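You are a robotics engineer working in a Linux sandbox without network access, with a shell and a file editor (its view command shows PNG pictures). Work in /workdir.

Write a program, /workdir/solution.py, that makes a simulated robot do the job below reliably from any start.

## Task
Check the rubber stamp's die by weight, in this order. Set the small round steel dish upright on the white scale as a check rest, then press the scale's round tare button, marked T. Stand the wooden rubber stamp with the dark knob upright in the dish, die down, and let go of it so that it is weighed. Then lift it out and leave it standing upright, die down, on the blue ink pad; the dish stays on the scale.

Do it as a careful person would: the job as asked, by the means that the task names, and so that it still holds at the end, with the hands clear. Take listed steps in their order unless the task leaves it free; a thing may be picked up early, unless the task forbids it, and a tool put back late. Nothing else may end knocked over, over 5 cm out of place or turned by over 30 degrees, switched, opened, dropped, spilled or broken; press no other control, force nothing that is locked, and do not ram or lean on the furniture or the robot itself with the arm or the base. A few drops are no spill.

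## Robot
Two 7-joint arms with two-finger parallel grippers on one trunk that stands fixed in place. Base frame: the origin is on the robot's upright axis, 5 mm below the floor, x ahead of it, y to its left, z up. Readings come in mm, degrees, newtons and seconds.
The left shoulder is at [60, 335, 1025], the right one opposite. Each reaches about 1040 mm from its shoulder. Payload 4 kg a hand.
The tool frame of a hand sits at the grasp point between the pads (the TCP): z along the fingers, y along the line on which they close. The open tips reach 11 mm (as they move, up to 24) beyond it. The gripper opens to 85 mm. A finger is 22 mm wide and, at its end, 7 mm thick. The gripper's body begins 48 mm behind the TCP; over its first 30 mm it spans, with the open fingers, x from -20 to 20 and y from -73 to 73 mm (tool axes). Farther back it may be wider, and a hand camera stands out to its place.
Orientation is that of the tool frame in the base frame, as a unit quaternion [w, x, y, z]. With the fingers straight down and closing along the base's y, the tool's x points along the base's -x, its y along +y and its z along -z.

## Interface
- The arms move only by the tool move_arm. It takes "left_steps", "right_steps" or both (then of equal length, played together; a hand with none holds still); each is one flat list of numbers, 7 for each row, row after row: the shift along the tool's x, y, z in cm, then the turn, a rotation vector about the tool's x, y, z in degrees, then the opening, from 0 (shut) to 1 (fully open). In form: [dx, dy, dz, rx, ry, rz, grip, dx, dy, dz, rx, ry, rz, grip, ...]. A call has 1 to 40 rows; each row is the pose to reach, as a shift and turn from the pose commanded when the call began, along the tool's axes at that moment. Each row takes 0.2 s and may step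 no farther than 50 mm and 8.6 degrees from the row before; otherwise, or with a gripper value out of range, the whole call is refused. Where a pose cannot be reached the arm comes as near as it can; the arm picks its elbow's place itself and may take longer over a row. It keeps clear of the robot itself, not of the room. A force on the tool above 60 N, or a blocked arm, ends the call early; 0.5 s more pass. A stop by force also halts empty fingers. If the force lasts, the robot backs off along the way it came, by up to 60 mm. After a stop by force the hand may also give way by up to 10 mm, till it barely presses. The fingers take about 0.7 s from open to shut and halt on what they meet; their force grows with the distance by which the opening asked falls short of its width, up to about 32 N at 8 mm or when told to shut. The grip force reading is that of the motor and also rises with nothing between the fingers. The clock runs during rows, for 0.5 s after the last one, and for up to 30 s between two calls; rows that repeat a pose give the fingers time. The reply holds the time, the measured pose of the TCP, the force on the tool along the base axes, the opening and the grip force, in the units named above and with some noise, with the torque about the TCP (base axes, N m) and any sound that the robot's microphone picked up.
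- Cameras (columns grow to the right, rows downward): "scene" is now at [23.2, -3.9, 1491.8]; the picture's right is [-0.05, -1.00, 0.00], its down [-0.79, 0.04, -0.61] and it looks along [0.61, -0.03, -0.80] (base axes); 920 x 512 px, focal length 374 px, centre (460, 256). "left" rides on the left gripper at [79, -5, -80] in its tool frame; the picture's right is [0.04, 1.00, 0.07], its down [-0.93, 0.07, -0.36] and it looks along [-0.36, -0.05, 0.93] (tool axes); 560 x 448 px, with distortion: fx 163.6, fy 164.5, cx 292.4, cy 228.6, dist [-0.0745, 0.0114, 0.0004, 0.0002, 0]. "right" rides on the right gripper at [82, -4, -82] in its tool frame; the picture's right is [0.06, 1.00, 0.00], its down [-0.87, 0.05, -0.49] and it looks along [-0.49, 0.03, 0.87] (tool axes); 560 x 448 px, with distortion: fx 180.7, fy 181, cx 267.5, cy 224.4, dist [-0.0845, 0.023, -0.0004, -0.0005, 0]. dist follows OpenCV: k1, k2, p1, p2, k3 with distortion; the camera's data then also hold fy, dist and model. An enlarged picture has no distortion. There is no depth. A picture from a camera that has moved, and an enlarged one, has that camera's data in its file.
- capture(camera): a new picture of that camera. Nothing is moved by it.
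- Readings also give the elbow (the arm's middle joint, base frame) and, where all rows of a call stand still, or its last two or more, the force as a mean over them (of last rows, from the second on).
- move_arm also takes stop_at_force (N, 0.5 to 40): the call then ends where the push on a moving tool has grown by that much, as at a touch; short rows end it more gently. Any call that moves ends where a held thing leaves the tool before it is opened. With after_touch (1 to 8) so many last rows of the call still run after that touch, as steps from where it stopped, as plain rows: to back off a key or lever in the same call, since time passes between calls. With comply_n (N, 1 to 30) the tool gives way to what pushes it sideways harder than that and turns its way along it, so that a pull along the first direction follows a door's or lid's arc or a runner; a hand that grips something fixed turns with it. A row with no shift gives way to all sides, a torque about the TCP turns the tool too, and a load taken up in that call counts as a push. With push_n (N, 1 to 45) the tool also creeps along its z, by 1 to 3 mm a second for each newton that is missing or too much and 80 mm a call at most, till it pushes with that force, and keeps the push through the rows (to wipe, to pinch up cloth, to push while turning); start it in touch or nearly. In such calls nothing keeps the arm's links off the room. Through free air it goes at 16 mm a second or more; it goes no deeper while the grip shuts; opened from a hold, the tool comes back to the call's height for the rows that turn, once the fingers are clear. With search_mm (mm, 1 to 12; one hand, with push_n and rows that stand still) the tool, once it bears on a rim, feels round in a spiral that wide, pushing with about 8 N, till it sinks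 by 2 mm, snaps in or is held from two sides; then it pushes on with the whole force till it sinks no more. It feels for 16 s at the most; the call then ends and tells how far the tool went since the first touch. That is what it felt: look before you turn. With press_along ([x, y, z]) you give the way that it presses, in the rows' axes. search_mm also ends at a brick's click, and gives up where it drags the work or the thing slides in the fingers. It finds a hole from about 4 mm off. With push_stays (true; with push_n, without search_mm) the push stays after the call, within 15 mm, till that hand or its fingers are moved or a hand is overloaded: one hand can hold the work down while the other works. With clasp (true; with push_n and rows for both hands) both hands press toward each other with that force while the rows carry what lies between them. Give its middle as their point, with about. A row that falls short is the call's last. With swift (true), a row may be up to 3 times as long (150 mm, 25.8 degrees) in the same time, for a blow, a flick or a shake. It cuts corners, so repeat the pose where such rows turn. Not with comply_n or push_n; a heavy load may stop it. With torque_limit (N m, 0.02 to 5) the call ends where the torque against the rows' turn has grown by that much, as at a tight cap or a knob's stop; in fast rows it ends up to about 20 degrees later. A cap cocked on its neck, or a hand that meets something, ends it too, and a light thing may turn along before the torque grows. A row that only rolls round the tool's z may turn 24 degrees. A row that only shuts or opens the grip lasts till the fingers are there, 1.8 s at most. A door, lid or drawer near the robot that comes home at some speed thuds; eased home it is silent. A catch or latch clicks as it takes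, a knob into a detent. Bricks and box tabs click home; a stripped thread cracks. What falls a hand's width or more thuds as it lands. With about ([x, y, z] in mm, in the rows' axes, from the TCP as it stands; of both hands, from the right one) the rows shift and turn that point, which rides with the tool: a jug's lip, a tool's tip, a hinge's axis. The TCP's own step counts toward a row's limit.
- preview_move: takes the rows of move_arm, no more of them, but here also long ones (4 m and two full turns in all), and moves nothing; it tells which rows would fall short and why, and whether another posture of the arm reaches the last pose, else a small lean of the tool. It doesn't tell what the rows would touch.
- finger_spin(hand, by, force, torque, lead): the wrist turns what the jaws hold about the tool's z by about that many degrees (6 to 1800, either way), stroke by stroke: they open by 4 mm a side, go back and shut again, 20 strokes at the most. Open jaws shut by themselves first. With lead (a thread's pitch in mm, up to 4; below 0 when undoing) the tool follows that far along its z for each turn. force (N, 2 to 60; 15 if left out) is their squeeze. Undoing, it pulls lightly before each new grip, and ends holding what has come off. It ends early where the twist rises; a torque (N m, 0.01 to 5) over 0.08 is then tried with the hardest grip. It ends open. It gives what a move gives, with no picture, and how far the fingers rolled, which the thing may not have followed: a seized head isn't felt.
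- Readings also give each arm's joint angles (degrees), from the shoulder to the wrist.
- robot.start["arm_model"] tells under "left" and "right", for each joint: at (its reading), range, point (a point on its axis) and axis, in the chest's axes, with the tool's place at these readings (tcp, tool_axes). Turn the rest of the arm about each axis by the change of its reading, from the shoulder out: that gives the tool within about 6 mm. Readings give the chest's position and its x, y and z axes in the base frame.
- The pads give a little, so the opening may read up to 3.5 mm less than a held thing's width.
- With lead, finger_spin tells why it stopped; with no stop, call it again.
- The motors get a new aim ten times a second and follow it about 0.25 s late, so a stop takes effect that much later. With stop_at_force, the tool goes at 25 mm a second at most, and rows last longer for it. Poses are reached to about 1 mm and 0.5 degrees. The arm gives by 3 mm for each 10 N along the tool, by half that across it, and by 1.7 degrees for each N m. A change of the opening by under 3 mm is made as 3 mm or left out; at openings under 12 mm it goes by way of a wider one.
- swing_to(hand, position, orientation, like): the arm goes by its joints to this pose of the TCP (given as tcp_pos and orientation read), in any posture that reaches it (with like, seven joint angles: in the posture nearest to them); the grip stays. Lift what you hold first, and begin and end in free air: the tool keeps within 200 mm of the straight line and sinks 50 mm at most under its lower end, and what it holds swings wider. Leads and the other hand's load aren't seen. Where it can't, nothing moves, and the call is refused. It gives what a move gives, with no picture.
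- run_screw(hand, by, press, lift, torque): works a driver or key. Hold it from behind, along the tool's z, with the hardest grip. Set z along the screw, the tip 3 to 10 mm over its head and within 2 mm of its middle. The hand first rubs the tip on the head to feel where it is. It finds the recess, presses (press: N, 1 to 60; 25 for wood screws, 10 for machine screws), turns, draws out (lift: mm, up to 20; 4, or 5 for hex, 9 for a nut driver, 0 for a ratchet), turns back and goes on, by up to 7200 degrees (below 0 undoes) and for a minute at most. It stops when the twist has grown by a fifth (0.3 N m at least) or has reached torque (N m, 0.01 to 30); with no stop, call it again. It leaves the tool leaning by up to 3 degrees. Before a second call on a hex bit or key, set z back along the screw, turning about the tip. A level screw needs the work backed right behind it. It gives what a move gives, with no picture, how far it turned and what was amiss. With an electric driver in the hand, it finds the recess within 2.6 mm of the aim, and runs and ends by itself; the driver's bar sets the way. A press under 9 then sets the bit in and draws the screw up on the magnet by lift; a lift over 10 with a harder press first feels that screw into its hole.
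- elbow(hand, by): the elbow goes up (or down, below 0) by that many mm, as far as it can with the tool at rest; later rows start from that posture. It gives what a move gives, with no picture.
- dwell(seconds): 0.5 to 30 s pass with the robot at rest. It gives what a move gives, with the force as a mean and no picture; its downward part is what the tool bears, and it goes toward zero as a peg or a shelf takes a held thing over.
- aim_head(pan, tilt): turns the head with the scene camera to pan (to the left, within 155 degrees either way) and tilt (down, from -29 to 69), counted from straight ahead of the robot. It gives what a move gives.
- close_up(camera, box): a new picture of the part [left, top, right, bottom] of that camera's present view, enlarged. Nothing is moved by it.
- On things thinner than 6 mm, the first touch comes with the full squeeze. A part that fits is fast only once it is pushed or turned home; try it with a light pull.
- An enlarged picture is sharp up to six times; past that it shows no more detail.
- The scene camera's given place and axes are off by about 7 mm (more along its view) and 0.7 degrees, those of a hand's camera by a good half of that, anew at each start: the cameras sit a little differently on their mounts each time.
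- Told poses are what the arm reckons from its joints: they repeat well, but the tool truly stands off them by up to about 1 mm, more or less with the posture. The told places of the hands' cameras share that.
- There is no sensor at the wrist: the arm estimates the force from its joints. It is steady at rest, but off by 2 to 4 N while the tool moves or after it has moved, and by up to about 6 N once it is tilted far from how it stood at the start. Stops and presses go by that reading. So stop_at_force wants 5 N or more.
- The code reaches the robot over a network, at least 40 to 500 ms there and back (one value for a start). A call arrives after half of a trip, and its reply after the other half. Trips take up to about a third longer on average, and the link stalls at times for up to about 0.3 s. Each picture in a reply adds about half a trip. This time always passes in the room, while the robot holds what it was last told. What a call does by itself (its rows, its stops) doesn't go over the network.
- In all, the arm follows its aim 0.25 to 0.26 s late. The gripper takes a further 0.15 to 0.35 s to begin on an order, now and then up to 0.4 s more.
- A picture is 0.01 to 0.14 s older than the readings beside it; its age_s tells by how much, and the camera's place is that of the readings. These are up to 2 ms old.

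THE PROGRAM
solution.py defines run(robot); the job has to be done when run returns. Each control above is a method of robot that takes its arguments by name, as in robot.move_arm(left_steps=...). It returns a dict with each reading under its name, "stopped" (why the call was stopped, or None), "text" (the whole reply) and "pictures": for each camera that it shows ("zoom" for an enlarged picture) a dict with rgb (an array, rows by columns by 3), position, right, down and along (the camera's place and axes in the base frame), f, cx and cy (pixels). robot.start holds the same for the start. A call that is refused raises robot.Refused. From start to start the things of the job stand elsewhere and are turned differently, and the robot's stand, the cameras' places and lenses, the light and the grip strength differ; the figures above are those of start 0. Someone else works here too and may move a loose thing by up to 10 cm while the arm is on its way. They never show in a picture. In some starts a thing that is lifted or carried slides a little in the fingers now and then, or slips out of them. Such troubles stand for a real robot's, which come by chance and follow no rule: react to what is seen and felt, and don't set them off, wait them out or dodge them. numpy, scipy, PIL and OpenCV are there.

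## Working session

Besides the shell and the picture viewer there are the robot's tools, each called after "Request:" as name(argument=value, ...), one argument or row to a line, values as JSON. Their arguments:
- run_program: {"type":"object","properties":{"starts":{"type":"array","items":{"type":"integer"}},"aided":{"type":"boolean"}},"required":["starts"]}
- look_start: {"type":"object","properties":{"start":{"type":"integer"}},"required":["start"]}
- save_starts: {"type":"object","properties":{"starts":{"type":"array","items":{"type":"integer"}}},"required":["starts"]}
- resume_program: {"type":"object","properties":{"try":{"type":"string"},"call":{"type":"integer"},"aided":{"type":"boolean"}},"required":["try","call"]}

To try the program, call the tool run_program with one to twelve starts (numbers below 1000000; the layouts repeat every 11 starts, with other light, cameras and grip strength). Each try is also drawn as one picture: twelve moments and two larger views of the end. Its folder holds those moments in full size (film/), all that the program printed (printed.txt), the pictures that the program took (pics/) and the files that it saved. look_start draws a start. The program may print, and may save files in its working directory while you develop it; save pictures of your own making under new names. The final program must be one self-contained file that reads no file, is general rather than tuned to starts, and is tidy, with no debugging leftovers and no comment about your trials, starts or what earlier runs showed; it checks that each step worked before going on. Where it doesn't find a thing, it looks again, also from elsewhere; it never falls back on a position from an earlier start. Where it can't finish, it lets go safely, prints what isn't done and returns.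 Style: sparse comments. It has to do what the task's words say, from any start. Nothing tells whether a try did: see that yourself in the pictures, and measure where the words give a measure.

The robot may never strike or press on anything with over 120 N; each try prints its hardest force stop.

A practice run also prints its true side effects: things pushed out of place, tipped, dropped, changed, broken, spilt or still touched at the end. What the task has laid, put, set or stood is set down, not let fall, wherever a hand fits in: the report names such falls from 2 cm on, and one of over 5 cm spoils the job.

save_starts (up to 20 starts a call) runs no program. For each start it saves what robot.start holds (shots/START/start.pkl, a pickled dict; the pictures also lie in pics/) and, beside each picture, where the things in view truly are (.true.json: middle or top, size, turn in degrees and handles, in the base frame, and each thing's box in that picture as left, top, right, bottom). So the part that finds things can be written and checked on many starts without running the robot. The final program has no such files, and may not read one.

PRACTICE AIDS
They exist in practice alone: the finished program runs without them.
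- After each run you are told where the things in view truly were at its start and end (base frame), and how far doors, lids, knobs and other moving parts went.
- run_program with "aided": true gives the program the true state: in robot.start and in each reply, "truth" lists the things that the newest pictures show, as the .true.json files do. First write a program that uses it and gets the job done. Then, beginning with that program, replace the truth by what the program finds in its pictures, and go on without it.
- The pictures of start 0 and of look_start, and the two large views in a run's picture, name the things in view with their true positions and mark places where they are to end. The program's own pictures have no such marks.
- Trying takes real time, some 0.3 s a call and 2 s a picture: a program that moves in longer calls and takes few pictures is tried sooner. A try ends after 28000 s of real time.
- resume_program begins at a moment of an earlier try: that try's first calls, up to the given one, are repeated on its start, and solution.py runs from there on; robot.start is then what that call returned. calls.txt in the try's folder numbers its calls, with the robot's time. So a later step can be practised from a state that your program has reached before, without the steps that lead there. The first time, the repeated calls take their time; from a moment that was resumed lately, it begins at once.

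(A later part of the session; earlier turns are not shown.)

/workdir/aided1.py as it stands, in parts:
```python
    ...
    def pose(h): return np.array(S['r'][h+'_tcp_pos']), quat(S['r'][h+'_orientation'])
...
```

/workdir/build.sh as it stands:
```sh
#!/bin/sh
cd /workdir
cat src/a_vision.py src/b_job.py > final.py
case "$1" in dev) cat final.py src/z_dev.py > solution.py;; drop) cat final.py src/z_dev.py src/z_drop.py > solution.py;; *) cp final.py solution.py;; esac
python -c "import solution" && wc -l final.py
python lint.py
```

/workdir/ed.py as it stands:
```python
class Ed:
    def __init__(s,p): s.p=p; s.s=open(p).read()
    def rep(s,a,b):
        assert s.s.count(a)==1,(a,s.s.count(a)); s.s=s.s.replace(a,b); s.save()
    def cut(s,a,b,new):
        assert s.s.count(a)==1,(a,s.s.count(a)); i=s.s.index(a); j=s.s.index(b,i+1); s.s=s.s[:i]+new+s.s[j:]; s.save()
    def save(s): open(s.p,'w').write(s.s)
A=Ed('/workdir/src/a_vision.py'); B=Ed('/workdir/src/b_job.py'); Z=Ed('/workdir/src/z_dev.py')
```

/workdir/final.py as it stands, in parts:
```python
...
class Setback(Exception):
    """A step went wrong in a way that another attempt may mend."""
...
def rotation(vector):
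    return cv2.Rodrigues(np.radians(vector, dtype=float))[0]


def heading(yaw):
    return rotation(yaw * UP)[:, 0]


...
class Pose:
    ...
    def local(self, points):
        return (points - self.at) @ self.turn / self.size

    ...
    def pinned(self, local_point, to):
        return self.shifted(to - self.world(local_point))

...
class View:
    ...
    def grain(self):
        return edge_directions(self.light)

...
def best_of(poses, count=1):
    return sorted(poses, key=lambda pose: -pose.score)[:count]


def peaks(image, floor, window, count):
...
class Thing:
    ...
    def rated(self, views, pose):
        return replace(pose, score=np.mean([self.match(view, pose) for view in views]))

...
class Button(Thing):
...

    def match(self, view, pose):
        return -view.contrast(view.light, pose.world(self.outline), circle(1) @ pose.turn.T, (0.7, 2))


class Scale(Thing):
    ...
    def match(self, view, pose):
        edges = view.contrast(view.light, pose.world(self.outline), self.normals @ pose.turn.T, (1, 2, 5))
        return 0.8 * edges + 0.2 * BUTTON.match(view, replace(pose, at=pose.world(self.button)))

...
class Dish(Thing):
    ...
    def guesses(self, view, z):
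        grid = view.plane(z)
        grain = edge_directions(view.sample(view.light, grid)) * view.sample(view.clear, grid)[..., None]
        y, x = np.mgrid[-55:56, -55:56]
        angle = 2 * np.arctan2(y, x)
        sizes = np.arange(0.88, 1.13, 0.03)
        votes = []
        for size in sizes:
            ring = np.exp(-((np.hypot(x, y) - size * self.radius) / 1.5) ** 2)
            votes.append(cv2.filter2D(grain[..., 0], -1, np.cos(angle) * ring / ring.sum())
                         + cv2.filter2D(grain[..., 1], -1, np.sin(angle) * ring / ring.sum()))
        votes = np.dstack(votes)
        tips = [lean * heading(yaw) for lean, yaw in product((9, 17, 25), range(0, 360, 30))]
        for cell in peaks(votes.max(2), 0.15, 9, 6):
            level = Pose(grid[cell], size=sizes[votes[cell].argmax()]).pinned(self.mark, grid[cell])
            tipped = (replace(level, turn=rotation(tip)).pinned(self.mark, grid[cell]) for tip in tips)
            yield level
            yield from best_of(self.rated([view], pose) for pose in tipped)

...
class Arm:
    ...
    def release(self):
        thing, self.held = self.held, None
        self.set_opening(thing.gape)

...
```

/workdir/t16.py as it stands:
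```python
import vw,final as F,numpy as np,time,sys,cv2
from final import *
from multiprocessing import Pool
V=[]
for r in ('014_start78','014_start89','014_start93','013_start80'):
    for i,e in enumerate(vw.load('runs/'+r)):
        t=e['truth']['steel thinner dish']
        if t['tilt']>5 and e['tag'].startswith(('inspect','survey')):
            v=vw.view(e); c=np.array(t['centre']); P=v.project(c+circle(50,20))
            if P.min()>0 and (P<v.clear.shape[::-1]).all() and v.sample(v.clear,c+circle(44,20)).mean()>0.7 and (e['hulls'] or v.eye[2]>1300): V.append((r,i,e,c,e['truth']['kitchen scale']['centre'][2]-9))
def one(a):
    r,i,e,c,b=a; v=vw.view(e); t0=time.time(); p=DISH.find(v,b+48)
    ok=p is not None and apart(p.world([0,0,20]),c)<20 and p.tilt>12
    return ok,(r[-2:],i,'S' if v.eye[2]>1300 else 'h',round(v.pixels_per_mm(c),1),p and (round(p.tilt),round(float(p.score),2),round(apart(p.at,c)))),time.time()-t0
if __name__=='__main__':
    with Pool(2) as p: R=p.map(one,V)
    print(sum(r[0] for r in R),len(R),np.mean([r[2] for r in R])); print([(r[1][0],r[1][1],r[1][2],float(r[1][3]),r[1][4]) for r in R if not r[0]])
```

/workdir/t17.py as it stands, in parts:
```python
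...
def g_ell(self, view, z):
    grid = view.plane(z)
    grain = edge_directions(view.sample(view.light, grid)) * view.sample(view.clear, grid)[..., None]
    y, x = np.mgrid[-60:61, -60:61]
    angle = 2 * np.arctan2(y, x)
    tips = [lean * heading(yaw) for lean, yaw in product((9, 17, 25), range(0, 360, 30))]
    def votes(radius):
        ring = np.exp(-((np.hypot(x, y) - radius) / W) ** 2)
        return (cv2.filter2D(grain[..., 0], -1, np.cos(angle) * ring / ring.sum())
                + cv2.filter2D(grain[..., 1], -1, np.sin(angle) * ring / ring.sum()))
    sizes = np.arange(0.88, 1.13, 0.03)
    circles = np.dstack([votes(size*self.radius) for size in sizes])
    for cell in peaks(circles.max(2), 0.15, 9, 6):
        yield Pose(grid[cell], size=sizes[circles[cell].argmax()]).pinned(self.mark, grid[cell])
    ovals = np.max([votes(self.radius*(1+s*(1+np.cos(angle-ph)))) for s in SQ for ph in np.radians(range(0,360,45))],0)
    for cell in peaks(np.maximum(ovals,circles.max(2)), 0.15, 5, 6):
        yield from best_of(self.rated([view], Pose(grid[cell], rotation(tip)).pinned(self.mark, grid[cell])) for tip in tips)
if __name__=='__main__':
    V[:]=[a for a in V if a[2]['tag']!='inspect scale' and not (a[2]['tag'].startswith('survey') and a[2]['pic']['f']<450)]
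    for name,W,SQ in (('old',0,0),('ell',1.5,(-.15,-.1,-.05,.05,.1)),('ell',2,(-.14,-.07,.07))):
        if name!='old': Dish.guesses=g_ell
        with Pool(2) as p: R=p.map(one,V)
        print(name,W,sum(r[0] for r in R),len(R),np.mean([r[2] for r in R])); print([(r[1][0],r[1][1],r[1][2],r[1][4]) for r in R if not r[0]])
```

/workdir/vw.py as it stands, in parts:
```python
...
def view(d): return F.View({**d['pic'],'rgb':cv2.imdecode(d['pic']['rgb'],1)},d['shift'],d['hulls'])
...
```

```bash
cd /workdir && cat src/b_job.py
```

```text
# Moving

def close_up(robot, camera, wide, point, radius):
    """An enlarged picture of what lies round a point of the camera's wide view."""
    size = np.array(wide.clear.shape[::-1])
    half = np.minimum(radius * wide.pixels_per_mm(point) * size / size[1], size / 2)
    middle = np.clip(wide.project(point), half, size - half)
    return robot.close_up(camera=camera, box=np.r_[middle - half, middle + half].tolist())["pictures"]["zoom"]


class Arm:
    upper_arm, forearm = 421, 314
    wrist = np.array([0, 0, -309.5])
    fingertip = np.array([-9, 0, 24])

    def __init__(self, robot, side, places):
        self.robot, self.side, self.places = robot, side, places
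        sign = 1 if side == "left" else -1
        self.shoulder = np.array([60.0, 335 * sign, 1025])
        self.rest = Pose(np.array([270.0, 300 * sign, 930]), attitude(-10 * sign, 10))
        self.read(robot.start)
        self.first_tool, self.first_view = self.tool, View(robot.start["pictures"][side])
        self.finger_sightings, self.camera_shift = [], np.zeros(3)
        self.grip = 1.0
        self.held = self.way_back = None
        self.parked = False

    def read(self, reply):
        w, x, y, z = reply[f"{self.side}_orientation"]
        self.tool = Pose(np.array(reply[f"{self.side}_tcp_pos"], float), Rotation.from_quat([x, y, z, w]).as_matrix())
        self.opening = reply[f"{self.side}_opening"]
        roll, bend = reply[f"{self.side}_joint angles"][4:6]
        self.flipped = abs(roll) > 80 or bend < -10

    def can_move(self, start, end):
        return all(np.linalg.norm(tool.world(self.wrist) - self.shoulder) < 728 for tool in path(start, end, 30))

    def strain(self, tool):
        """How awkward a tool pose is for this arm; infinite where it is out of reach."""
        reach = tool.world(self.wrist) - self.shoulder
        stretch = np.linalg.norm(reach)
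        twist = tool.yaw - bearing(tool.at - self.shoulder)
        lean = np.degrees(np.arctan2(tool.turn[2, 0], -tool.turn[2, 2]))
        if not 270 < stretch < 722 or abs(twist) > 130 or abs(tool.yaw) > 165 or abs(lean) > 72:
            return np.inf
        # A wrist that straightens out may flip the whole arm, so it is best kept bent.
        at_wrist = np.arccos((stretch ** 2 + self.forearm ** 2 - self.upper_arm ** 2) / (2 * stretch * self.forearm))
        dip = np.arctan2(-tool.turn[2, 2], tool.turn[:2, 2] @ unit(reach[:2]))
        bend = np.degrees(dip - at_wrist + np.arcsin(reach[2] / stretch))
        return (twist / 60) ** 2 + ((lean - 30) / 35) ** 2 + ramp(stretch, 660, 722) ** 2 + 2 * ramp(bend, 28, 0) ** 2

    def play(self, poses, **options):
        """Run through the poses in one call; returns why it stopped, if it did."""
        rows = [[*self.tool.local(pose.at) / 10,
                 *Rotation.from_matrix(self.tool.turn.T @ pose.turn).as_rotvec(degrees=True), self.grip]
                for pose in poses]
        before, width, thing, self.parked = self.tool, self.opening, self.held, False
        reply = self.robot.move_arm(**{f"{self.side}_steps": np.ravel(rows).tolist()}, **options)
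        self.read(reply)
        if thing:
            self.places[thing] = self.places[thing].carried(before, self.tool)
            if self.opening < thing.widths[0] / 2 or "left the tool" in str(reply["stopped"]):
                self.held = None
                raise Setback(f"the {thing.name} slipped out of the fingers")
            if self.opening < width - 2:
                self.way_back = None
                raise Setback(f"the {thing.name} is sliding out of the fingers")
        return reply["stopped"]

    def follow(self, poses):
        """A load goes in short hops, so that it is not dragged far if it slides down in the fingers."""
        rows = 3 if self.held else 40
        for first in range(0, len(poses), rows):
            part = poses[first:first + rows]
            if stopped := self.play(part):
                raise Setback(stopped)
            if not self.tool.is_near(part[-1], 15):
                raise Setback(f"the {self.side} arm falls short")

    def move(self, goal, step=30):
        self.follow(path(self.tool, goal, step)[1:])

    def feel(self, goal, force, step):
        """Go toward the goal until something pushes back with that force; tells whether it did."""
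        step = max(step, np.linalg.norm(goal.at - self.tool.at) / 39)
        return bool(self.play(path(self.tool, goal, step)[1:], stop_at_force=force))

    def lower(self, goal):
        if self.feel(goal, 9, step=5) or not self.tool.is_near(goal, 6):
            raise Setback(f"something is in the way of the {self.side} hand")

    def touch_down(self, tool):
        """Lower the load to about that tool pose; tells whether something bears it."""
        if self.tool.at[2] > tool.at[2] + 20:
            self.feel(tool.shifted(14 * UP), 7, step=4)
        # The force reading is noisy, so a touch counts only once a firmer push gets no farther.
        for force in (5, 6, 8, 10):
            before = self.tool.at[2]
            if not self.feel(tool.shifted(-20 * UP), force, step=1):
                return False
            if force > 5 and before - self.tool.at[2] < 2:
                break
        return True

    def rise(self, z, step=20):
        if self.tool.at[2] < z - 5:
            self.move(self.tool.at_height(z), step)

    def set_opening(self, opening):
        if self.grip != opening / FULL_OPENING:
            self.grip = opening / FULL_OPENING
            self.play([self.tool])

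    def release(self):
        thing, self.held = self.held, None
        self.set_opening(thing.gape)

    def park(self):
        """Fold back before the chest with the elbow up, clear of the bench."""
        if not self.parked:
            x, y, z, w = Rotation.from_matrix(self.rest.turn).as_quat().tolist()
            self.read(self.robot.swing_to(hand=self.side, position=self.rest.at.tolist(),
                                          orientation=[w, x, y, z], like=[10, 0, 0, 120, 0, 50, 0]))
            self.parked = True

    def picture(self, point, radius):
        return close_up(self.robot, self.side, self.first_view, self.first_tool.world(self.tool.local(point)), radius)

    def calibrate(self):
        if len(self.finger_sightings) < 3:
            view = View(self.picture(self.tool.at, 65))
            self.finger_sightings.append((view, *finger_edges(self.tool, self.opening)))
            self.camera_shift = camera_error(self.finger_sightings)

    def look(self, point, radius, past_load=True):
        hulls = [self.tool.world(hull) for hull in finger_hulls(self.opening)]
        if self.held and past_load:
            hulls += self.held.hulls(self.places[self.held])
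        return View(self.picture(point, radius), self.camera_shift, hulls)


# The job

@dataclass
class Plan:
    cost: float = np.inf
    arm: Arm = None
    grasp: Pose = None
    goal: Pose = None


class Job:
    def __init__(self, robot):
        self.robot = robot
        self.bench = USUAL_BENCH_HEIGHT
        self.overview = []
        self.places = {}
        self.first_places = {}
        self.lane = [-350, 350]  # Values of y that are known to be free of walls.
        self.arms = [Arm(robot, side, self.places) for side in ("left", "right")]
        self.set_on = {}
        self.failed_grasps = []
        self.setbacks = 0
        self.done = 0
        self.steps = [("set the dish on the scale", self.place_dish),
                      ("tare the scale", self.tare),
                      ("weigh the stamp in the dish", self.weigh),
                      ("stand the stamp on the ink pad", self.ink)]

    def work(self):
        while self.done < len(self.steps) and self.setbacks < MAX_SETBACKS:
            with self.attempt():
                self.steps[self.done][1]()
                self.done += 1
            for arm in self.arms:
                self.put_back(arm)

    def withdraw(self):
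        for arm in self.arms:
            self.put_back(arm)
            with self.attempt():
                self.park(arm)

    @contextmanager
    def attempt(self):
        try:
            yield
        except (Setback, self.robot.Refused) as trouble:
            print(f"Setback: {trouble}")
            self.setbacks += 1

    # Steps

    def place_dish(self):
        self.clear_scale()
        self.put(DISH, SCALE)

    def tare(self):
        for force in (10, 18, 28, 40):
            self.require_dish(SCALE.leeway)
            self.press_button(force)
            if zero := self.shows_zero():
                return
        if zero is not None:
            raise Setback("the display does not show zero")
        print("The tare button was pressed firmly, but the display cannot be read.")

    def weigh(self):
        if PAD not in self.places:
            self.inspect(PAD)
        self.clear_scale()
        self.require_dish(SCALE.room)
        if self.shows_zero() is False:
            self.done = 1
            raise Setback("the display no longer shows zero")
        self.put(STAMP, DISH)
        self.robot.dwell(seconds=2)
        if self.shows_zero():
            raise Setback("the scale does not register the stamp")

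    def ink(self):
        self.put(STAMP, PAD)
        if not self.dish_is_on_scale(SCALE.room):
            self.put(DISH, SCALE)

    def put(self, thing, base):
        self.inspect(base)
        self.inspect(thing)
        if self.set_on.get(thing) is base and self.stands_on(thing, base):
            return
        if thing is STAMP and self.places[STAMP].tilt > 20:
            self.set_stamp_aside()
            raise Setback("the stamp had toppled")
        self.transfer(thing, self.goals(thing, base), base)
        if not self.stands_on(thing, base):
            raise Setback(f"the {thing.name} does not stand properly on the {base.name}")

    def clear_scale(self):
        """Take the stamp away if an earlier attempt left it on the scale or in the dish."""
        if STAMP in self.places:
            self.inspect(STAMP)
            block = self.places[STAMP].world(STAMP.block)
            if any(thing.covers(self.places[thing], block, 0).any() for thing in (SCALE, DISH)):
                self.set_stamp_aside()

    def dish_is_on_scale(self, leeway):
        self.inspect(SCALE)
        self.inspect(DISH)
        return self.stands_on(DISH, SCALE, leeway)

    def require_dish(self, leeway):
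        if not self.dish_is_on_scale(leeway):
            self.done = 0
            raise Setback("the dish has left its place on the scale")

    def stands_on(self, thing, base, leeway=None):
        pose, seat = self.places[thing], self.places[base].world(base.seat)
        return pose.tilt < 7 and apart(pose.at, seat) < (leeway or base.leeway) and abs(pose.at[2] - seat[2]) < 10

    def set_stamp_aside(self):
        """Stand the stamp on the bench or, if no hand can right it as it lies, lay it so that one can."""
        pose, spot = self.places[STAMP], self.free_spot()
        goals = [(Pose(spot, rotation(yaw * UP), pose.size), 0) for yaw in YAWS]
        if not self.plan(STAMP, pose, goals).arm:
            flat = rotation(max(100 - pose.tilt, 0) * unit(np.cross(UP, pose.turn[:, 2]))) @ pose.turn
            laid = [STAMP.laid(replace(pose, turn=rotation(yaw * UP) @ flat), spot) for yaw in YAWS[::2]]
            goals = [(turned, self.plan(STAMP, turned, goals).cost) for turned in laid]
        self.transfer(STAMP, goals)

    # Finding things

    def survey(self, pan=0, tilt=47):
        for arm in self.arms:
            self.park(arm)
        self.robot.aim_head(pan=pan, tilt=tilt)
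        wide = View(self.robot.capture(camera="scene")["pictures"]["scene"])
        spots = box([700], (-380, 0, 380), [self.bench]) @ rotation(pan / 2 * UP).T
        self.overview = [View(close_up(self.robot, "scene", wide, spot, 230)) for spot in spots]

    def whereabouts(self, thing):
        """Rough spots at which to look for the thing, the likeliest first."""
        z = self.bench + thing.height
        if thing in self.places:
            yield np.append(thing.middle(self.places[thing])[:2], z)
            self.overview = []
        for pan in (0, 25, -25):
            if pan or not self.overview:
                self.survey(pan)
            for pose in best_of(filter(None, (thing.find(view, z) for view in self.overview)), 2):
                yield thing.middle(pose)
        yield from box((600, 780), range(-400, 401, 200), [z])

    def inspect(self, thing):
        for spot in self.whereabouts(thing):
            pose = self.measure(thing, spot)
            if pose and thing is SCALE:
                self.bench = pose.at[2] - SCALE.height
            if pose and -10 < pose.at[2] - self.bench < 60:
                self.places[thing] = thing.settled(pose, self.bench)
                self.first_places.setdefault(thing, pose)
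                return
        raise Setback(f"the {thing.name} is not to be seen")

    def measure(self, thing, spot):
        """The thing's pose from two hand camera views that agree, or None if it is not near the spot."""
        arm, earlier = self.arm_for(spot), None
        for aside, back in ((105, 30), (15, 30), (100, 65), (10, 65), (95, 0)):
            self.hover(arm, spot, aside, back + thing.extent / 2)
            pose = thing.find(arm.look(spot, thing.extent + 120), self.bench + thing.height + 8)
            if pose and apart(thing.middle(pose), spot) < 200:
                spot = thing.middle(pose)
                self.lane.append(spot[1])
                view = arm.look(spot, thing.extent + 25)
                sighting = view, thing.fit([view], pose, (1, 1, 0), thing.swivel, 0.01)
                if earlier and apart(earlier[0].eye, view.eye) > 60:
                    if pose := thing.triangulate(*zip(earlier, sighting)):
                        return pose.levelled(thing.mark)
                earlier = sighting
            elif aside < 50 and not earlier:
                break
        return None

    def confirm(self, arm, thing, pose):
        """The thing's pose as seen from where the hand is now, if it has not been moved."""
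        seen = thing.fit([arm.look(thing.middle(pose), thing.extent + 25)], pose, (2, 2, 0))
        if seen.score < 0.9 * thing.good or apart(seen.at, pose.at) > 8:
            raise Setback(f"the {thing.name} is no longer where it was")
        return seen

    def shows_zero(self):
        scale = self.places[SCALE]
        display = scale.world(SCALE.display)
        arm = self.arm_for(display)
        for aside, back in ((0, 55), (80, 55), (-80, 55), (0, 130), (80, 130)):
            self.hover(arm, display, aside, back)
            if (zero := SCALE.shows_zero(arm.look(display, 60), scale)) is not None:
                return zero
        return None

    # Choosing poses

    def tops(self, points, margin, ignoring=None):
        """The height of the bench, or of the things on it, under each point."""
        tops = np.full(len(points), self.bench)
        for thing in (SCALE, PAD, DISH):
            if thing is not ignoring and thing in self.places:
                pose = self.places[thing]
                tops = np.maximum(tops, thing.covers(pose, points, margin) * pose.world(thing.mark)[2])
        return tops

    def free_spot(self):
        """Bare bench within easy reach, between where the stamp first stood and the scale or the pad."""
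        first, scale, pad = (self.first_places[thing].at_height(self.bench).at for thing in (STAMP, SCALE, PAD))

        def drawbacks(spot):
            crowding = (self.tops(spot + circle(35), 20) > self.bench).mean() + ramp(apart(spot, pad), 160, 60)
            stretch = ramp(min(apart(spot, arm.shoulder) for arm in self.arms), 600, 800)
            return 3 * crowding + stretch + ramp(spot[0], 640, 440)

        return min([*np.linspace(first, scale, 12), *np.linspace(first, pad, 12)], key=drawbacks)

    def effort(self, arm, tool, outline, ignoring=None):
        strain, points = arm.strain(tool), tool.world(outline)
        if strain == np.inf or np.any(points[:, 2] < self.tops(points, 2, ignoring)):
            return np.inf
        right, left = min(self.lane), max(self.lane)
        return strain + (max(points[:, 1].max() - left - 70, right - 70 - points[:, 1].min(), 0) / 20) ** 2

    def aloft(self, tool):
        return tool.at_height(self.bench + TRAVEL_HEIGHT)

    def arm_for(self, point):
        return min(self.arms, key=lambda arm: apart(point, arm.shoulder) + 110 * arm.parked)

    def easiest(self, arm, tools, opening):
        outline = hand_outline(opening)
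        tool = min(tools, key=lambda tool: self.effort(arm, tool, outline))
        if self.effort(arm, tool, outline) == np.inf:
            raise Setback(f"a place is out of the {arm.side} arm's reach")
        return tool

    def distrust(self, grasp):
        return 2 * sum(grasp.is_near(failed, 15) for failed in self.failed_grasps)

    def plan(self, thing, pose, goals):
        """The easiest way to take the thing from its pose to one of the (pose, cost) goals."""
        outline = np.r_[hand_outline(thing.gape), hand_outline(np.mean(thing.widths))]
        grasps = [(grasp, cost + self.distrust(grasp)) for grasp, cost in thing.grasps(pose)]
        options = [(cost + 0.6 * arm.parked + self.effort(arm, grasp, outline, thing), arm, grasp)
                   for grasp, cost in grasps for arm in self.arms]
        best = Plan()
        for cost, arm, grasp in sorted(options, key=lambda option: option[0]):
            if cost >= best.cost:
                break
            for goal, extra in goals:
                end = grasp.carried(pose, goal)
                total = cost + extra + self.effort(arm, end, outline, thing)
                if total < best.cost and arm.can_move(self.aloft(grasp), self.aloft(end)):
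                    best = Plan(total, arm, grasp, goal)
        return best

    def goals(self, thing, base):
        """Upright poses on the base with their costs; the stamp is best turned along the pad."""
        seat, size = self.places[base].world(base.seat), self.places[thing].size
        along = self.places[PAD].yaw if thing is STAMP else 0
        slack = {SCALE: np.inf, DISH: 90, PAD: 7}[base]
        return [(Pose(seat, rotation((along + yaw) * UP), size), (wrap(yaw, 180) / slack) ** 2)
                for yaw in range(0, 360, 10) if abs(wrap(yaw, 180)) < 3 * slack]

    # Acting

    def park(self, arm):
        if not arm.parked:
            arm.rise(self.bench + TRAVEL_HEIGHT)
            arm.park()

    def fly(self, arm, tool):
        """Bring the empty hand to travelling height over a pose, with the other one out of the way."""
        for other in self.arms:
            if other is not arm or arm.flipped or not arm.can_move(self.aloft(arm.tool), self.aloft(tool)):
                self.park(other)
        arm.rise(self.bench + TRAVEL_HEIGHT)
        arm.move(self.aloft(tool))

    def hover(self, arm, point, aside, back):
        """Hold the hand camera over the point, set back from it and aside toward the middle."""
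        at = np.array([point[0] - back, point[1] - np.copysign(1, point[1]) * aside, self.bench + TRAVEL_HEIGHT])
        at[:2] = arm.shoulder[:2] + unit((at - arm.shoulder)[:2]) * np.clip(apart(at, arm.shoulder), 380, 880)
        tool = self.easiest(arm, [Pose(at, attitude(*angles)) for angles in product(YAWS, range(0, 41, 10))], 0)
        self.fly(arm, tool)
        arm.set_opening(FULL_OPENING)
        arm.calibrate()

    def press_button(self, force):
        scale = self.places[SCALE]
        button = replace(scale, at=scale.world(SCALE.button))
        arm = self.arm_for(button.at)
        tool = self.easiest(arm, [Pose(button.at, attitude(*angles)).pinned(arm.fingertip, button.at)
                                  for angles in product(YAWS, (20, 42))], 0)
        self.fly(arm, tool)
        arm.set_opening(FULL_OPENING)
        arm.calibrate()
        arm.lower(tool.shifted(60 * UP))
        tool = tool.carried(button, self.confirm(arm, BUTTON, button))
        arm.set_opening(0)
        arm.lower(tool.shifted(10 * UP))
        arm.feel(tool.shifted(-(8 + 0.4 * force) * UP), force, step=1)
        arm.rise(tool.at[2] + 60)

    def transfer(self, thing, goals, base=None):
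        pose = self.places[thing]
        plan = self.plan(thing, pose, goals)
        arm, goal = plan.arm, plan.goal
        if arm is None:
            raise Setback(f"no hand can take the {thing.name} as it lies")
        self.pick(arm, thing, plan.grasp)
        self.carry(arm, plan.grasp.carried(pose, goal))
        if base:
            goal = goal.carried(self.places[base], self.confirm(arm, base, self.places[base]))
        self.set_down(arm, self.aim(arm, goal))
        self.set_on[thing] = base
        self.inspect(thing)

    def pick(self, arm, thing, grasp):
        self.failed_grasps.append(grasp)
        self.fly(arm, grasp)
        arm.set_opening(thing.gape)
        arm.calibrate()
        arm.lower(grasp.shifted(45 * UP))
        pose = self.confirm(arm, thing, self.places[thing])
        arm.lower(grasp.carried(self.places[thing], pose))
        self.set_on.pop(thing, None)
        arm.set_opening(0)
        if not thing.widths[0] < arm.opening < thing.widths[1]:
            arm.set_opening(thing.gape)
            raise Setback(f"the fingers missed the {thing.name}")
        self.failed_grasps.clear()
        self.places[thing], arm.held, arm.way_back = pose, thing, arm.tool
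        if thing is STAMP and 8 < apart(pose.at, self.places[DISH].at) < DISH.radius:
            # Draw the block away from the wall, where it could wedge and lift the dish.
            arm.move(arm.tool.shifted(self.places[DISH].at - pose.at).at_height(arm.tool.at[2] + 8), step=6)

    def carry(self, arm, tool):
        """Bring the load over the tool pose, low but clear of everything on its way."""
        load = arm.tool.local(np.vstack(arm.held.hulls(self.places[arm.held])))
        poses, heights = path(arm.tool, tool, 12), []
        for pose in poses:
            points = pose.world(load)
            tops = np.maximum(self.tops(points, 25, arm.held), self.bench + PAD.height)
            heights.append(pose.at[2] + (tops - points[:, 2]).max() + arm.held.clearance)
        rows = np.arange(len(poses))
        heights = (heights - 10 * abs(rows[:, None] - rows)).max(1)
        arm.rise(heights[0], step=8)
        arm.follow([pose.at_height(z) for pose, z in zip(poses, heights)])

    def aim(self, arm, goal):
        """The tool pose that stands the load at the goal, however it has slid in the fingers."""
        thing, held = arm.held, self.places[arm.held]
        view = arm.look(thing.middle(held), thing.extent + 20, past_load=False)
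        seen = thing.fit([view], held, (1, 1, 0), (3, 3, thing.swivel[2]))
        return arm.tool.carried(seen.levelled((0, 0, 0)) if seen.score > thing.good else held, goal)

    def set_down(self, arm, tool):
        arm.move(tool.at_height(arm.tool.at[2]), step=10)
        if not arm.touch_down(tool):
            raise Setback(f"nothing bears the {arm.held.name}")
        if arm.tool.at[2] > tool.at[2] + 27:
            raise Setback(f"something is in the way of the {arm.held.name}")
        arm.release()

    def put_back(self, arm):
        """Set a load down where it was taken or, failing that, where it is."""
        if arm.held and arm.way_back:
            with self.attempt():
                self.carry(arm, arm.way_back)
        if arm.held:
            with self.attempt():
                arm.touch_down(arm.tool.shifted((self.bench - arm.held.lowest(self.places[arm.held])) * UP))
                arm.release()


def run(robot):
    job = Job(robot)
    try:
        job.work()
    finally:
        job.withdraw()
        undone = [name for name, _ in job.steps[job.done:]]
        print("Not done: " + "; ".join(undone) if undone else "Done.")
```

```bash
cd /workdir && cat src/z_dev.py src/z_drop.py lint.py lg.sh lgs.sh vw.py ev.py
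```

```text
# ---- development hooks
import pickle as _pk, time as _tm, traceback as _tb
np.set_printoptions(precision=1, suppress=True, linewidth=200)
_S = dict(f=None, T={}, data=[], tag='', t=0, depth=0)
def _log(*a):
    if _S['f'] is None: _S['f'] = open('log.txt', 'w')
    _S['f'].write(f"{_S['t']:6.1f} " + ' '.join(map(str, a)) + '\n'); _S['f'].flush()
_print = print
def print(*a): _log('PRINT', *a); _S['np'] = _S.get('np', 0) + 1; (_S['np'] < 6 or 'one' in a[0][:9]) and _print(*a)
_N = {'scale': 'kitchen scale', 'dish': 'steel thinner dish', 'stamp': 'rubber stamp', 'ink pad': 'ink pad_top', 'tare button': 'kitchen scale tare button'}
_C = {'scale': -9, 'dish': 20, 'stamp': 39, 'ink pad': 0, 'tare button': -2}
def _rep(thing, p):
    t = _S['T'].get(_N[thing.name]); tr = ''
    if t: tr = f" | true {t.get('centre', t.get('top'))} y{t.get('yaw')} t{t.get('tilt')}"
    if p is None: return f'{thing.name} NONE' + tr
    c = p.world([0, 0, _C[thing.name]])
    if t: tr = f" | y{t.get('yaw')} t{t.get('tilt')} err {c - t.get('centre', t.get('top'))}"
    return f'{thing.name} {c} y{p.yaw:.0f} t{p.tilt:.0f} s{p.size:.3f} q{p.score:.2f}' + tr
class _Spy:
    def __init__(self, robot): self._r = robot; self.start = robot.start; self.Refused = robot.Refused; self._note(robot.start)
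    def _note(self, r):
        for t in r.get('truth') or []: _S['T'][t['name'] + ('_top' if 'top' in t else '')] = t
        _S['t'] = r.get('time', _S['t'])
    def __getattr__(self, n):
        def f(**k):
            r = getattr(self._r, n)(**k); self._note(r)
            if n in ('move_arm', 'swing_to', 'elbow'):
                h = k.get('hand') or ('left' if 'left_steps' in k else 'right'); q = r[h + '_orientation']
                a = attitude_angles(Rotation.from_quat([*q[1:], q[0]]).as_matrix())
                snd = [l for l in r['text'].split('\n') if not l.startswith(('left', 'right', 'time', 'chest', 'head', 'truth')) and l != r['stopped']]
                _log('   ', n[:2], h[0], len(k.get(h + '_steps', [])) // 7, k.get('stop_at_force', ''), np.array(r[h + '_tcp_pos']), np.round(a).astype(int), 'o', r[h + '_opening'], 'J', np.round(r[h + '_joint angles']).astype(int), 'E', np.round(r[h + '_elbow']).astype(int), (r['stopped'] or '')[11:90].replace('the force on the tool changed by as much as was asked', 'TOUCH'), snd or '')
            return r
        return f
def _hook(cls, name, after=None, before=None):
    g = getattr(cls, name)
    def f(*a, **k):
        if before: before(*a, **k)
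        r = g(*a, **k)
        if after: after(r, *a, **k)
        return r
    setattr(cls, name, f)
def _tag(t): _S['tag'] = t; _log(t)
_vi = View.__init__
def _view(self, picture, shift=(0, 0, 0), hulls=()):
    _vi(self, picture, shift, hulls)
    _S['data'].append(dict(tag=_S['tag'], pic={**picture, 'rgb': cv2.imencode('.png', picture['rgb'])[1]}, shift=shift, hulls=list(hulls), truth=dict(_S['T'])))
    self.n = len(_S['data']) - 1
View.__init__ = _view
_hook(Thing, 'find', lambda r, th, v, z: _log(f'  find #{v.n} z{z:.0f}', _rep(th, r)))
_hook(Thing, 'triangulate', lambda r, th, vs, ps: _log('  TRI', [v.n for v in vs], _rep(th, r)))
_hook(Thing, 'fit', lambda r, th, vs, *a, **k: 'rounds' in k or _log(f'  fit #{vs[0].n}', _rep(th, r)))
_hook(Scale, 'shows_zero', lambda r, s, v, p: _log(f'  ZERO #{v.n}', r))
_hook(Arm, 'calibrate', lambda r, a: _S.get(a.side) == len(a.finger_sightings) or (_S.update({a.side: len(a.finger_sightings)}), _log('  cal', a.side, a.camera_shift)))
_hook(Job, 'plan', lambda r, *a: _log('  PLAN', round(r.cost, 2), r.arm and (r.arm.side, r.grasp.at, attitude_angles(r.grasp.turn), attitude_angles(r.grasp.carried(a[2], r.goal).turn))))
for _n in ('inspect', 'survey', 'confirm', 'shows_zero', 'press_button', 'pick', 'carry', 'aim', 'set_down', 'withdraw', 'set_stamp_aside'):
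    _hook(Job, _n, before=lambda j, *a, _n=_n, **k: _tag(_n + ''.join(' ' + (x.name if isinstance(x, Thing) else str(x)) for x in a if isinstance(x, (Thing, int)))))
_run = run
def run(robot):
    try: _run(_Spy(robot))
    except Exception as e: _log(_tb.format_exc()); _print('CRASH', repr(e))
    finally: _log('cpu', _tm.process_time()); _pk.dump(_S['data'], open('views.pkl', 'wb'))
# ---- practice only: let go of the load once at an awkward place
import os as _os
_R = np.random.default_rng(int.from_bytes(_os.urandom(4), 'big'))
_SC = [(1, 'end', 95, 135), (2, 'end', 15, 30), (2, 'end', 15, 30), (2, 'end', 25, 50), (2, 'end', 50, 125), (3, 'start', 15, 70), (3, 'end', 25, 50), (3, 'end', 150, 200)]
_D = dict(sc=_SC[_R.integers(len(_SC))], n=0, done=False)
_hook(Job, 'carry', before=lambda *a: _D.update(n=_D['n'] + 1))
_fo = Arm.follow
def _follow(self, poses):
    k, ref, lo, hi = _D['sc']
    if _S['tag'] == 'carry' and _D['n'] >= k and not _D['done'] and self.held is (DISH if k == 1 else STAMP) and apart(poses[0].at, poses[-1].at) > 60:
        _D['done'] = True
        d = _R.uniform(lo, hi); r = poses[-1 if ref == 'end' else 0].at
        i = int(np.argmin([abs(apart(p.at, r) - d) for p in poses]))
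        _fo(self, poses[:i + 1])
        _print('TEST let go', _D['sc'][:2], round(d)); _log('TEST let go', _D['sc'], d)
        self.robot.move_arm(**{self.side + '_steps': [0, 0, 0, 0, 0, 0, 0.6] * 4})
        self.read(self.robot.move_arm(**{self.side + '_steps': [*(self.tool.turn[2] * (4 if lo < 150 else 0)), 0, 0, 0, 0.6]}))
        self.play([self.tool] * 6)
    _fo(self, poses)
Arm.follow = _follow
import ast,re,final
src=open('final.py').read(); t=ast.parse(src)
stored={n.attr for n in ast.walk(t) if isinstance(n,ast.Attribute) and isinstance(n.ctx,ast.Store)}
known=stored|{a for c in vars(final).values() if isinstance(c,type) and c.__module__=='final' for a in [*dir(c),*getattr(c,'__annotations__',{})]}
for n in ast.walk(t):
    if isinstance(n,ast.Attribute) and isinstance(n.value,ast.Name):
        o=n.value.id
        if o.isupper() and not hasattr(getattr(final,o),n.attr): print('MISSING',o,n.attr,n.lineno)
        if o in('self','arm','thing','base','pose','tool','job','view','plan') and n.attr not in known: print('UNKNOWN',o,n.attr,n.lineno)
import builtins
bound={n.id for n in ast.walk(t) if isinstance(n,ast.Name) and isinstance(n.ctx,ast.Store)}|{n.arg for n in ast.walk(t) if isinstance(n,ast.arg)}|set(vars(final))|set(vars(builtins))
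for n in ast.walk(t):
    if isinstance(n,ast.Name) and n.id not in bound: print('NAME',n.id,n.lineno)
    if isinstance(n,(ast.FunctionDef,ast.ClassDef)) and len(re.findall(r'\b'+n.name+r'\b',src))<2 and n.name!='run': print('UNUSED',n.name)
for i,l in enumerate(src.split('\n'),1):
    if len(l)>120: print('LONG',i)
#!/bin/sh
# lg.sh run t0 t1 [grep -v pattern]
awk -v a=$2 -v b=$3 '$1>=a && $1<=b' runs/$1/log.txt | tr -s ' ' | sed 's/\[ /[/g; s/ \]/]/g' | grep -Ev "${4:-XXXX}" | cut -c1-200
#!/bin/sh
# short log: lgs.sh run t0 t1 [exclude]
./lg.sh $1 $2 $3 "${4:-find|  fit| fit }" | sed -E 's/ J \[[^]]*\]//; s/; the commanded pose is now the//; s/ row ([0-9]+) \((left|right) hand\)/ r\1/; s/array//g; s/ \| y[^ ]+ (t[^ ]+) err/ |\1/' | cut -c1-150
import sys,pickle,re,cv2,numpy as np
from mont import mont
import final as F
def load(run):
    D=pickle.load(open(run+'/views.pkl','rb'))
    return D
def view(d): return F.View({**d['pic'],'rgb':cv2.imdecode(d['pic']['rgb'],1)},d['shift'],d['hulls'])
if __name__=='__main__':
    cols,w=int(sys.argv[1]),int(sys.argv[2]); ims=[]
    for a in sys.argv[3:]:
        run,sel=a.split(':'); D=load('runs/'+run)
        idx=[int(i) for i in sel.split(',')] if sel[0].isdigit() or sel[0]=='-' else [i for i,d in enumerate(D) if re.fullmatch(sel,d['tag'])]
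        for i in idx:
            im=view(D[i]).rgb[:,:,::-1]; im=cv2.resize(im,(w,im.shape[0]*w//im.shape[1]),interpolation=cv2.INTER_AREA)
            cv2.putText(im,f"{run.split('start')[-1]} #{i} {D[i]['tag']}",(3,12),0,.42,(0,255,255),1); ims.append(im)
    mont(ims,'v/a.png',cols)
import sys,vw,glob,numpy as np,re
# events: true motions between consecutive views
for d in sys.argv[1:]:
  for d in sorted(glob.glob('runs/'+d)):
    D=vw.load(d); last={}; print('==',d[5:])
    for i,e in enumerate(D):
        for n in ('steel thinner dish','rubber stamp','kitchen scale','ink pad_top'):
            t=e['truth'].get(n)
            if not t: continue
            c=np.array(t.get('centre',t.get('top')))
            if n in last and np.linalg.norm(c-last[n])>3 and not (e['tag'] in('aim',) or D[i-1]['tag']=='aim' and (t.get('tilt') or 0)<3 and np.hypot(*(c-last[n])[:2])<12 or i+1<len(D) and D[i+1]['tag']=='aim'):
                print(f"  #{i} {D[i-1]['tag']} -> {e['tag']}: {n} {last[n]} -> {c} tilt {t.get('tilt')}")
            last[n]=c
```

```bash
cd /workdir && cat > e40.py <<'EOF'
from ed import *
B.rep('''                self.held = None
                raise Setback(f"the {thing.name} slipped out''','''                self.release()
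                raise Setback(f"the {thing.name} slipped out''')
A.cut('''        y, x = np.mgrid[-55:56, -55:56]''','''    def match(self, view, pose):
        eye = pose.local(view.eye)
        outside''','''        y, x = np.mgrid[-60:61, -60:61]
        angle = 2 * np.arctan2(y, x)

        def votes(size):
            ring = np.exp(-((np.hypot(x, y) - size * self.radius) / 2) ** 2)
            return (cv2.filter2D(grain[..., 0], -1, np.cos(angle) * ring)
                    + cv2.filter2D(grain[..., 1], -1, np.sin(angle) * ring)) / ring.sum()

        sizes = np.arange(0.88, 1.13, 0.03)
        circles = np.dstack([votes(size) for size in sizes])
        for cell in peaks(circles.max(2), 0.15, 9, 6):
            yield Pose(grid[cell], size=sizes[circles[cell].argmax()]).pinned(self.mark, grid[cell])
        # The rim of a tipped dish shows as an oval in the top view.
        ovals = [votes(1 + bulge * (1 + np.cos(angle - phase)))
                 for bulge, phase in product((-0.14, -0.07, 0.07), np.radians(range(0, 360, 45)))]
        tips = [rotation(lean * heading(yaw)) for lean, yaw in product((9, 17, 25), range(0, 360, 30))]
        for cell in peaks(np.dstack([circles, *ovals]).max(2), 0.15, 5, 6):
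            yield from best_of(self.rated([view], Pose(grid[cell], tip).pinned(self.mark, grid[cell])) for tip in tips)

''')
EOF
python e40.py && ./build.sh dev && sed -i "s/^if __name__=='__main__':/if __name__=='__main__':\n    V[:]=[a for a in V if a[2]['tag']!='inspect scale' and not (a[2]['tag'].startswith('survey') and a[2]['pic']['f']<450)]/" t16.py && python t16.py
```

```text
1110 final.py
NAME varied 326
NAME votes 458
NAME drawbacks 941
NAME votes 454
NAME varied 324
NAME trouble 770
31 31 1.6041885960486628
[]
```

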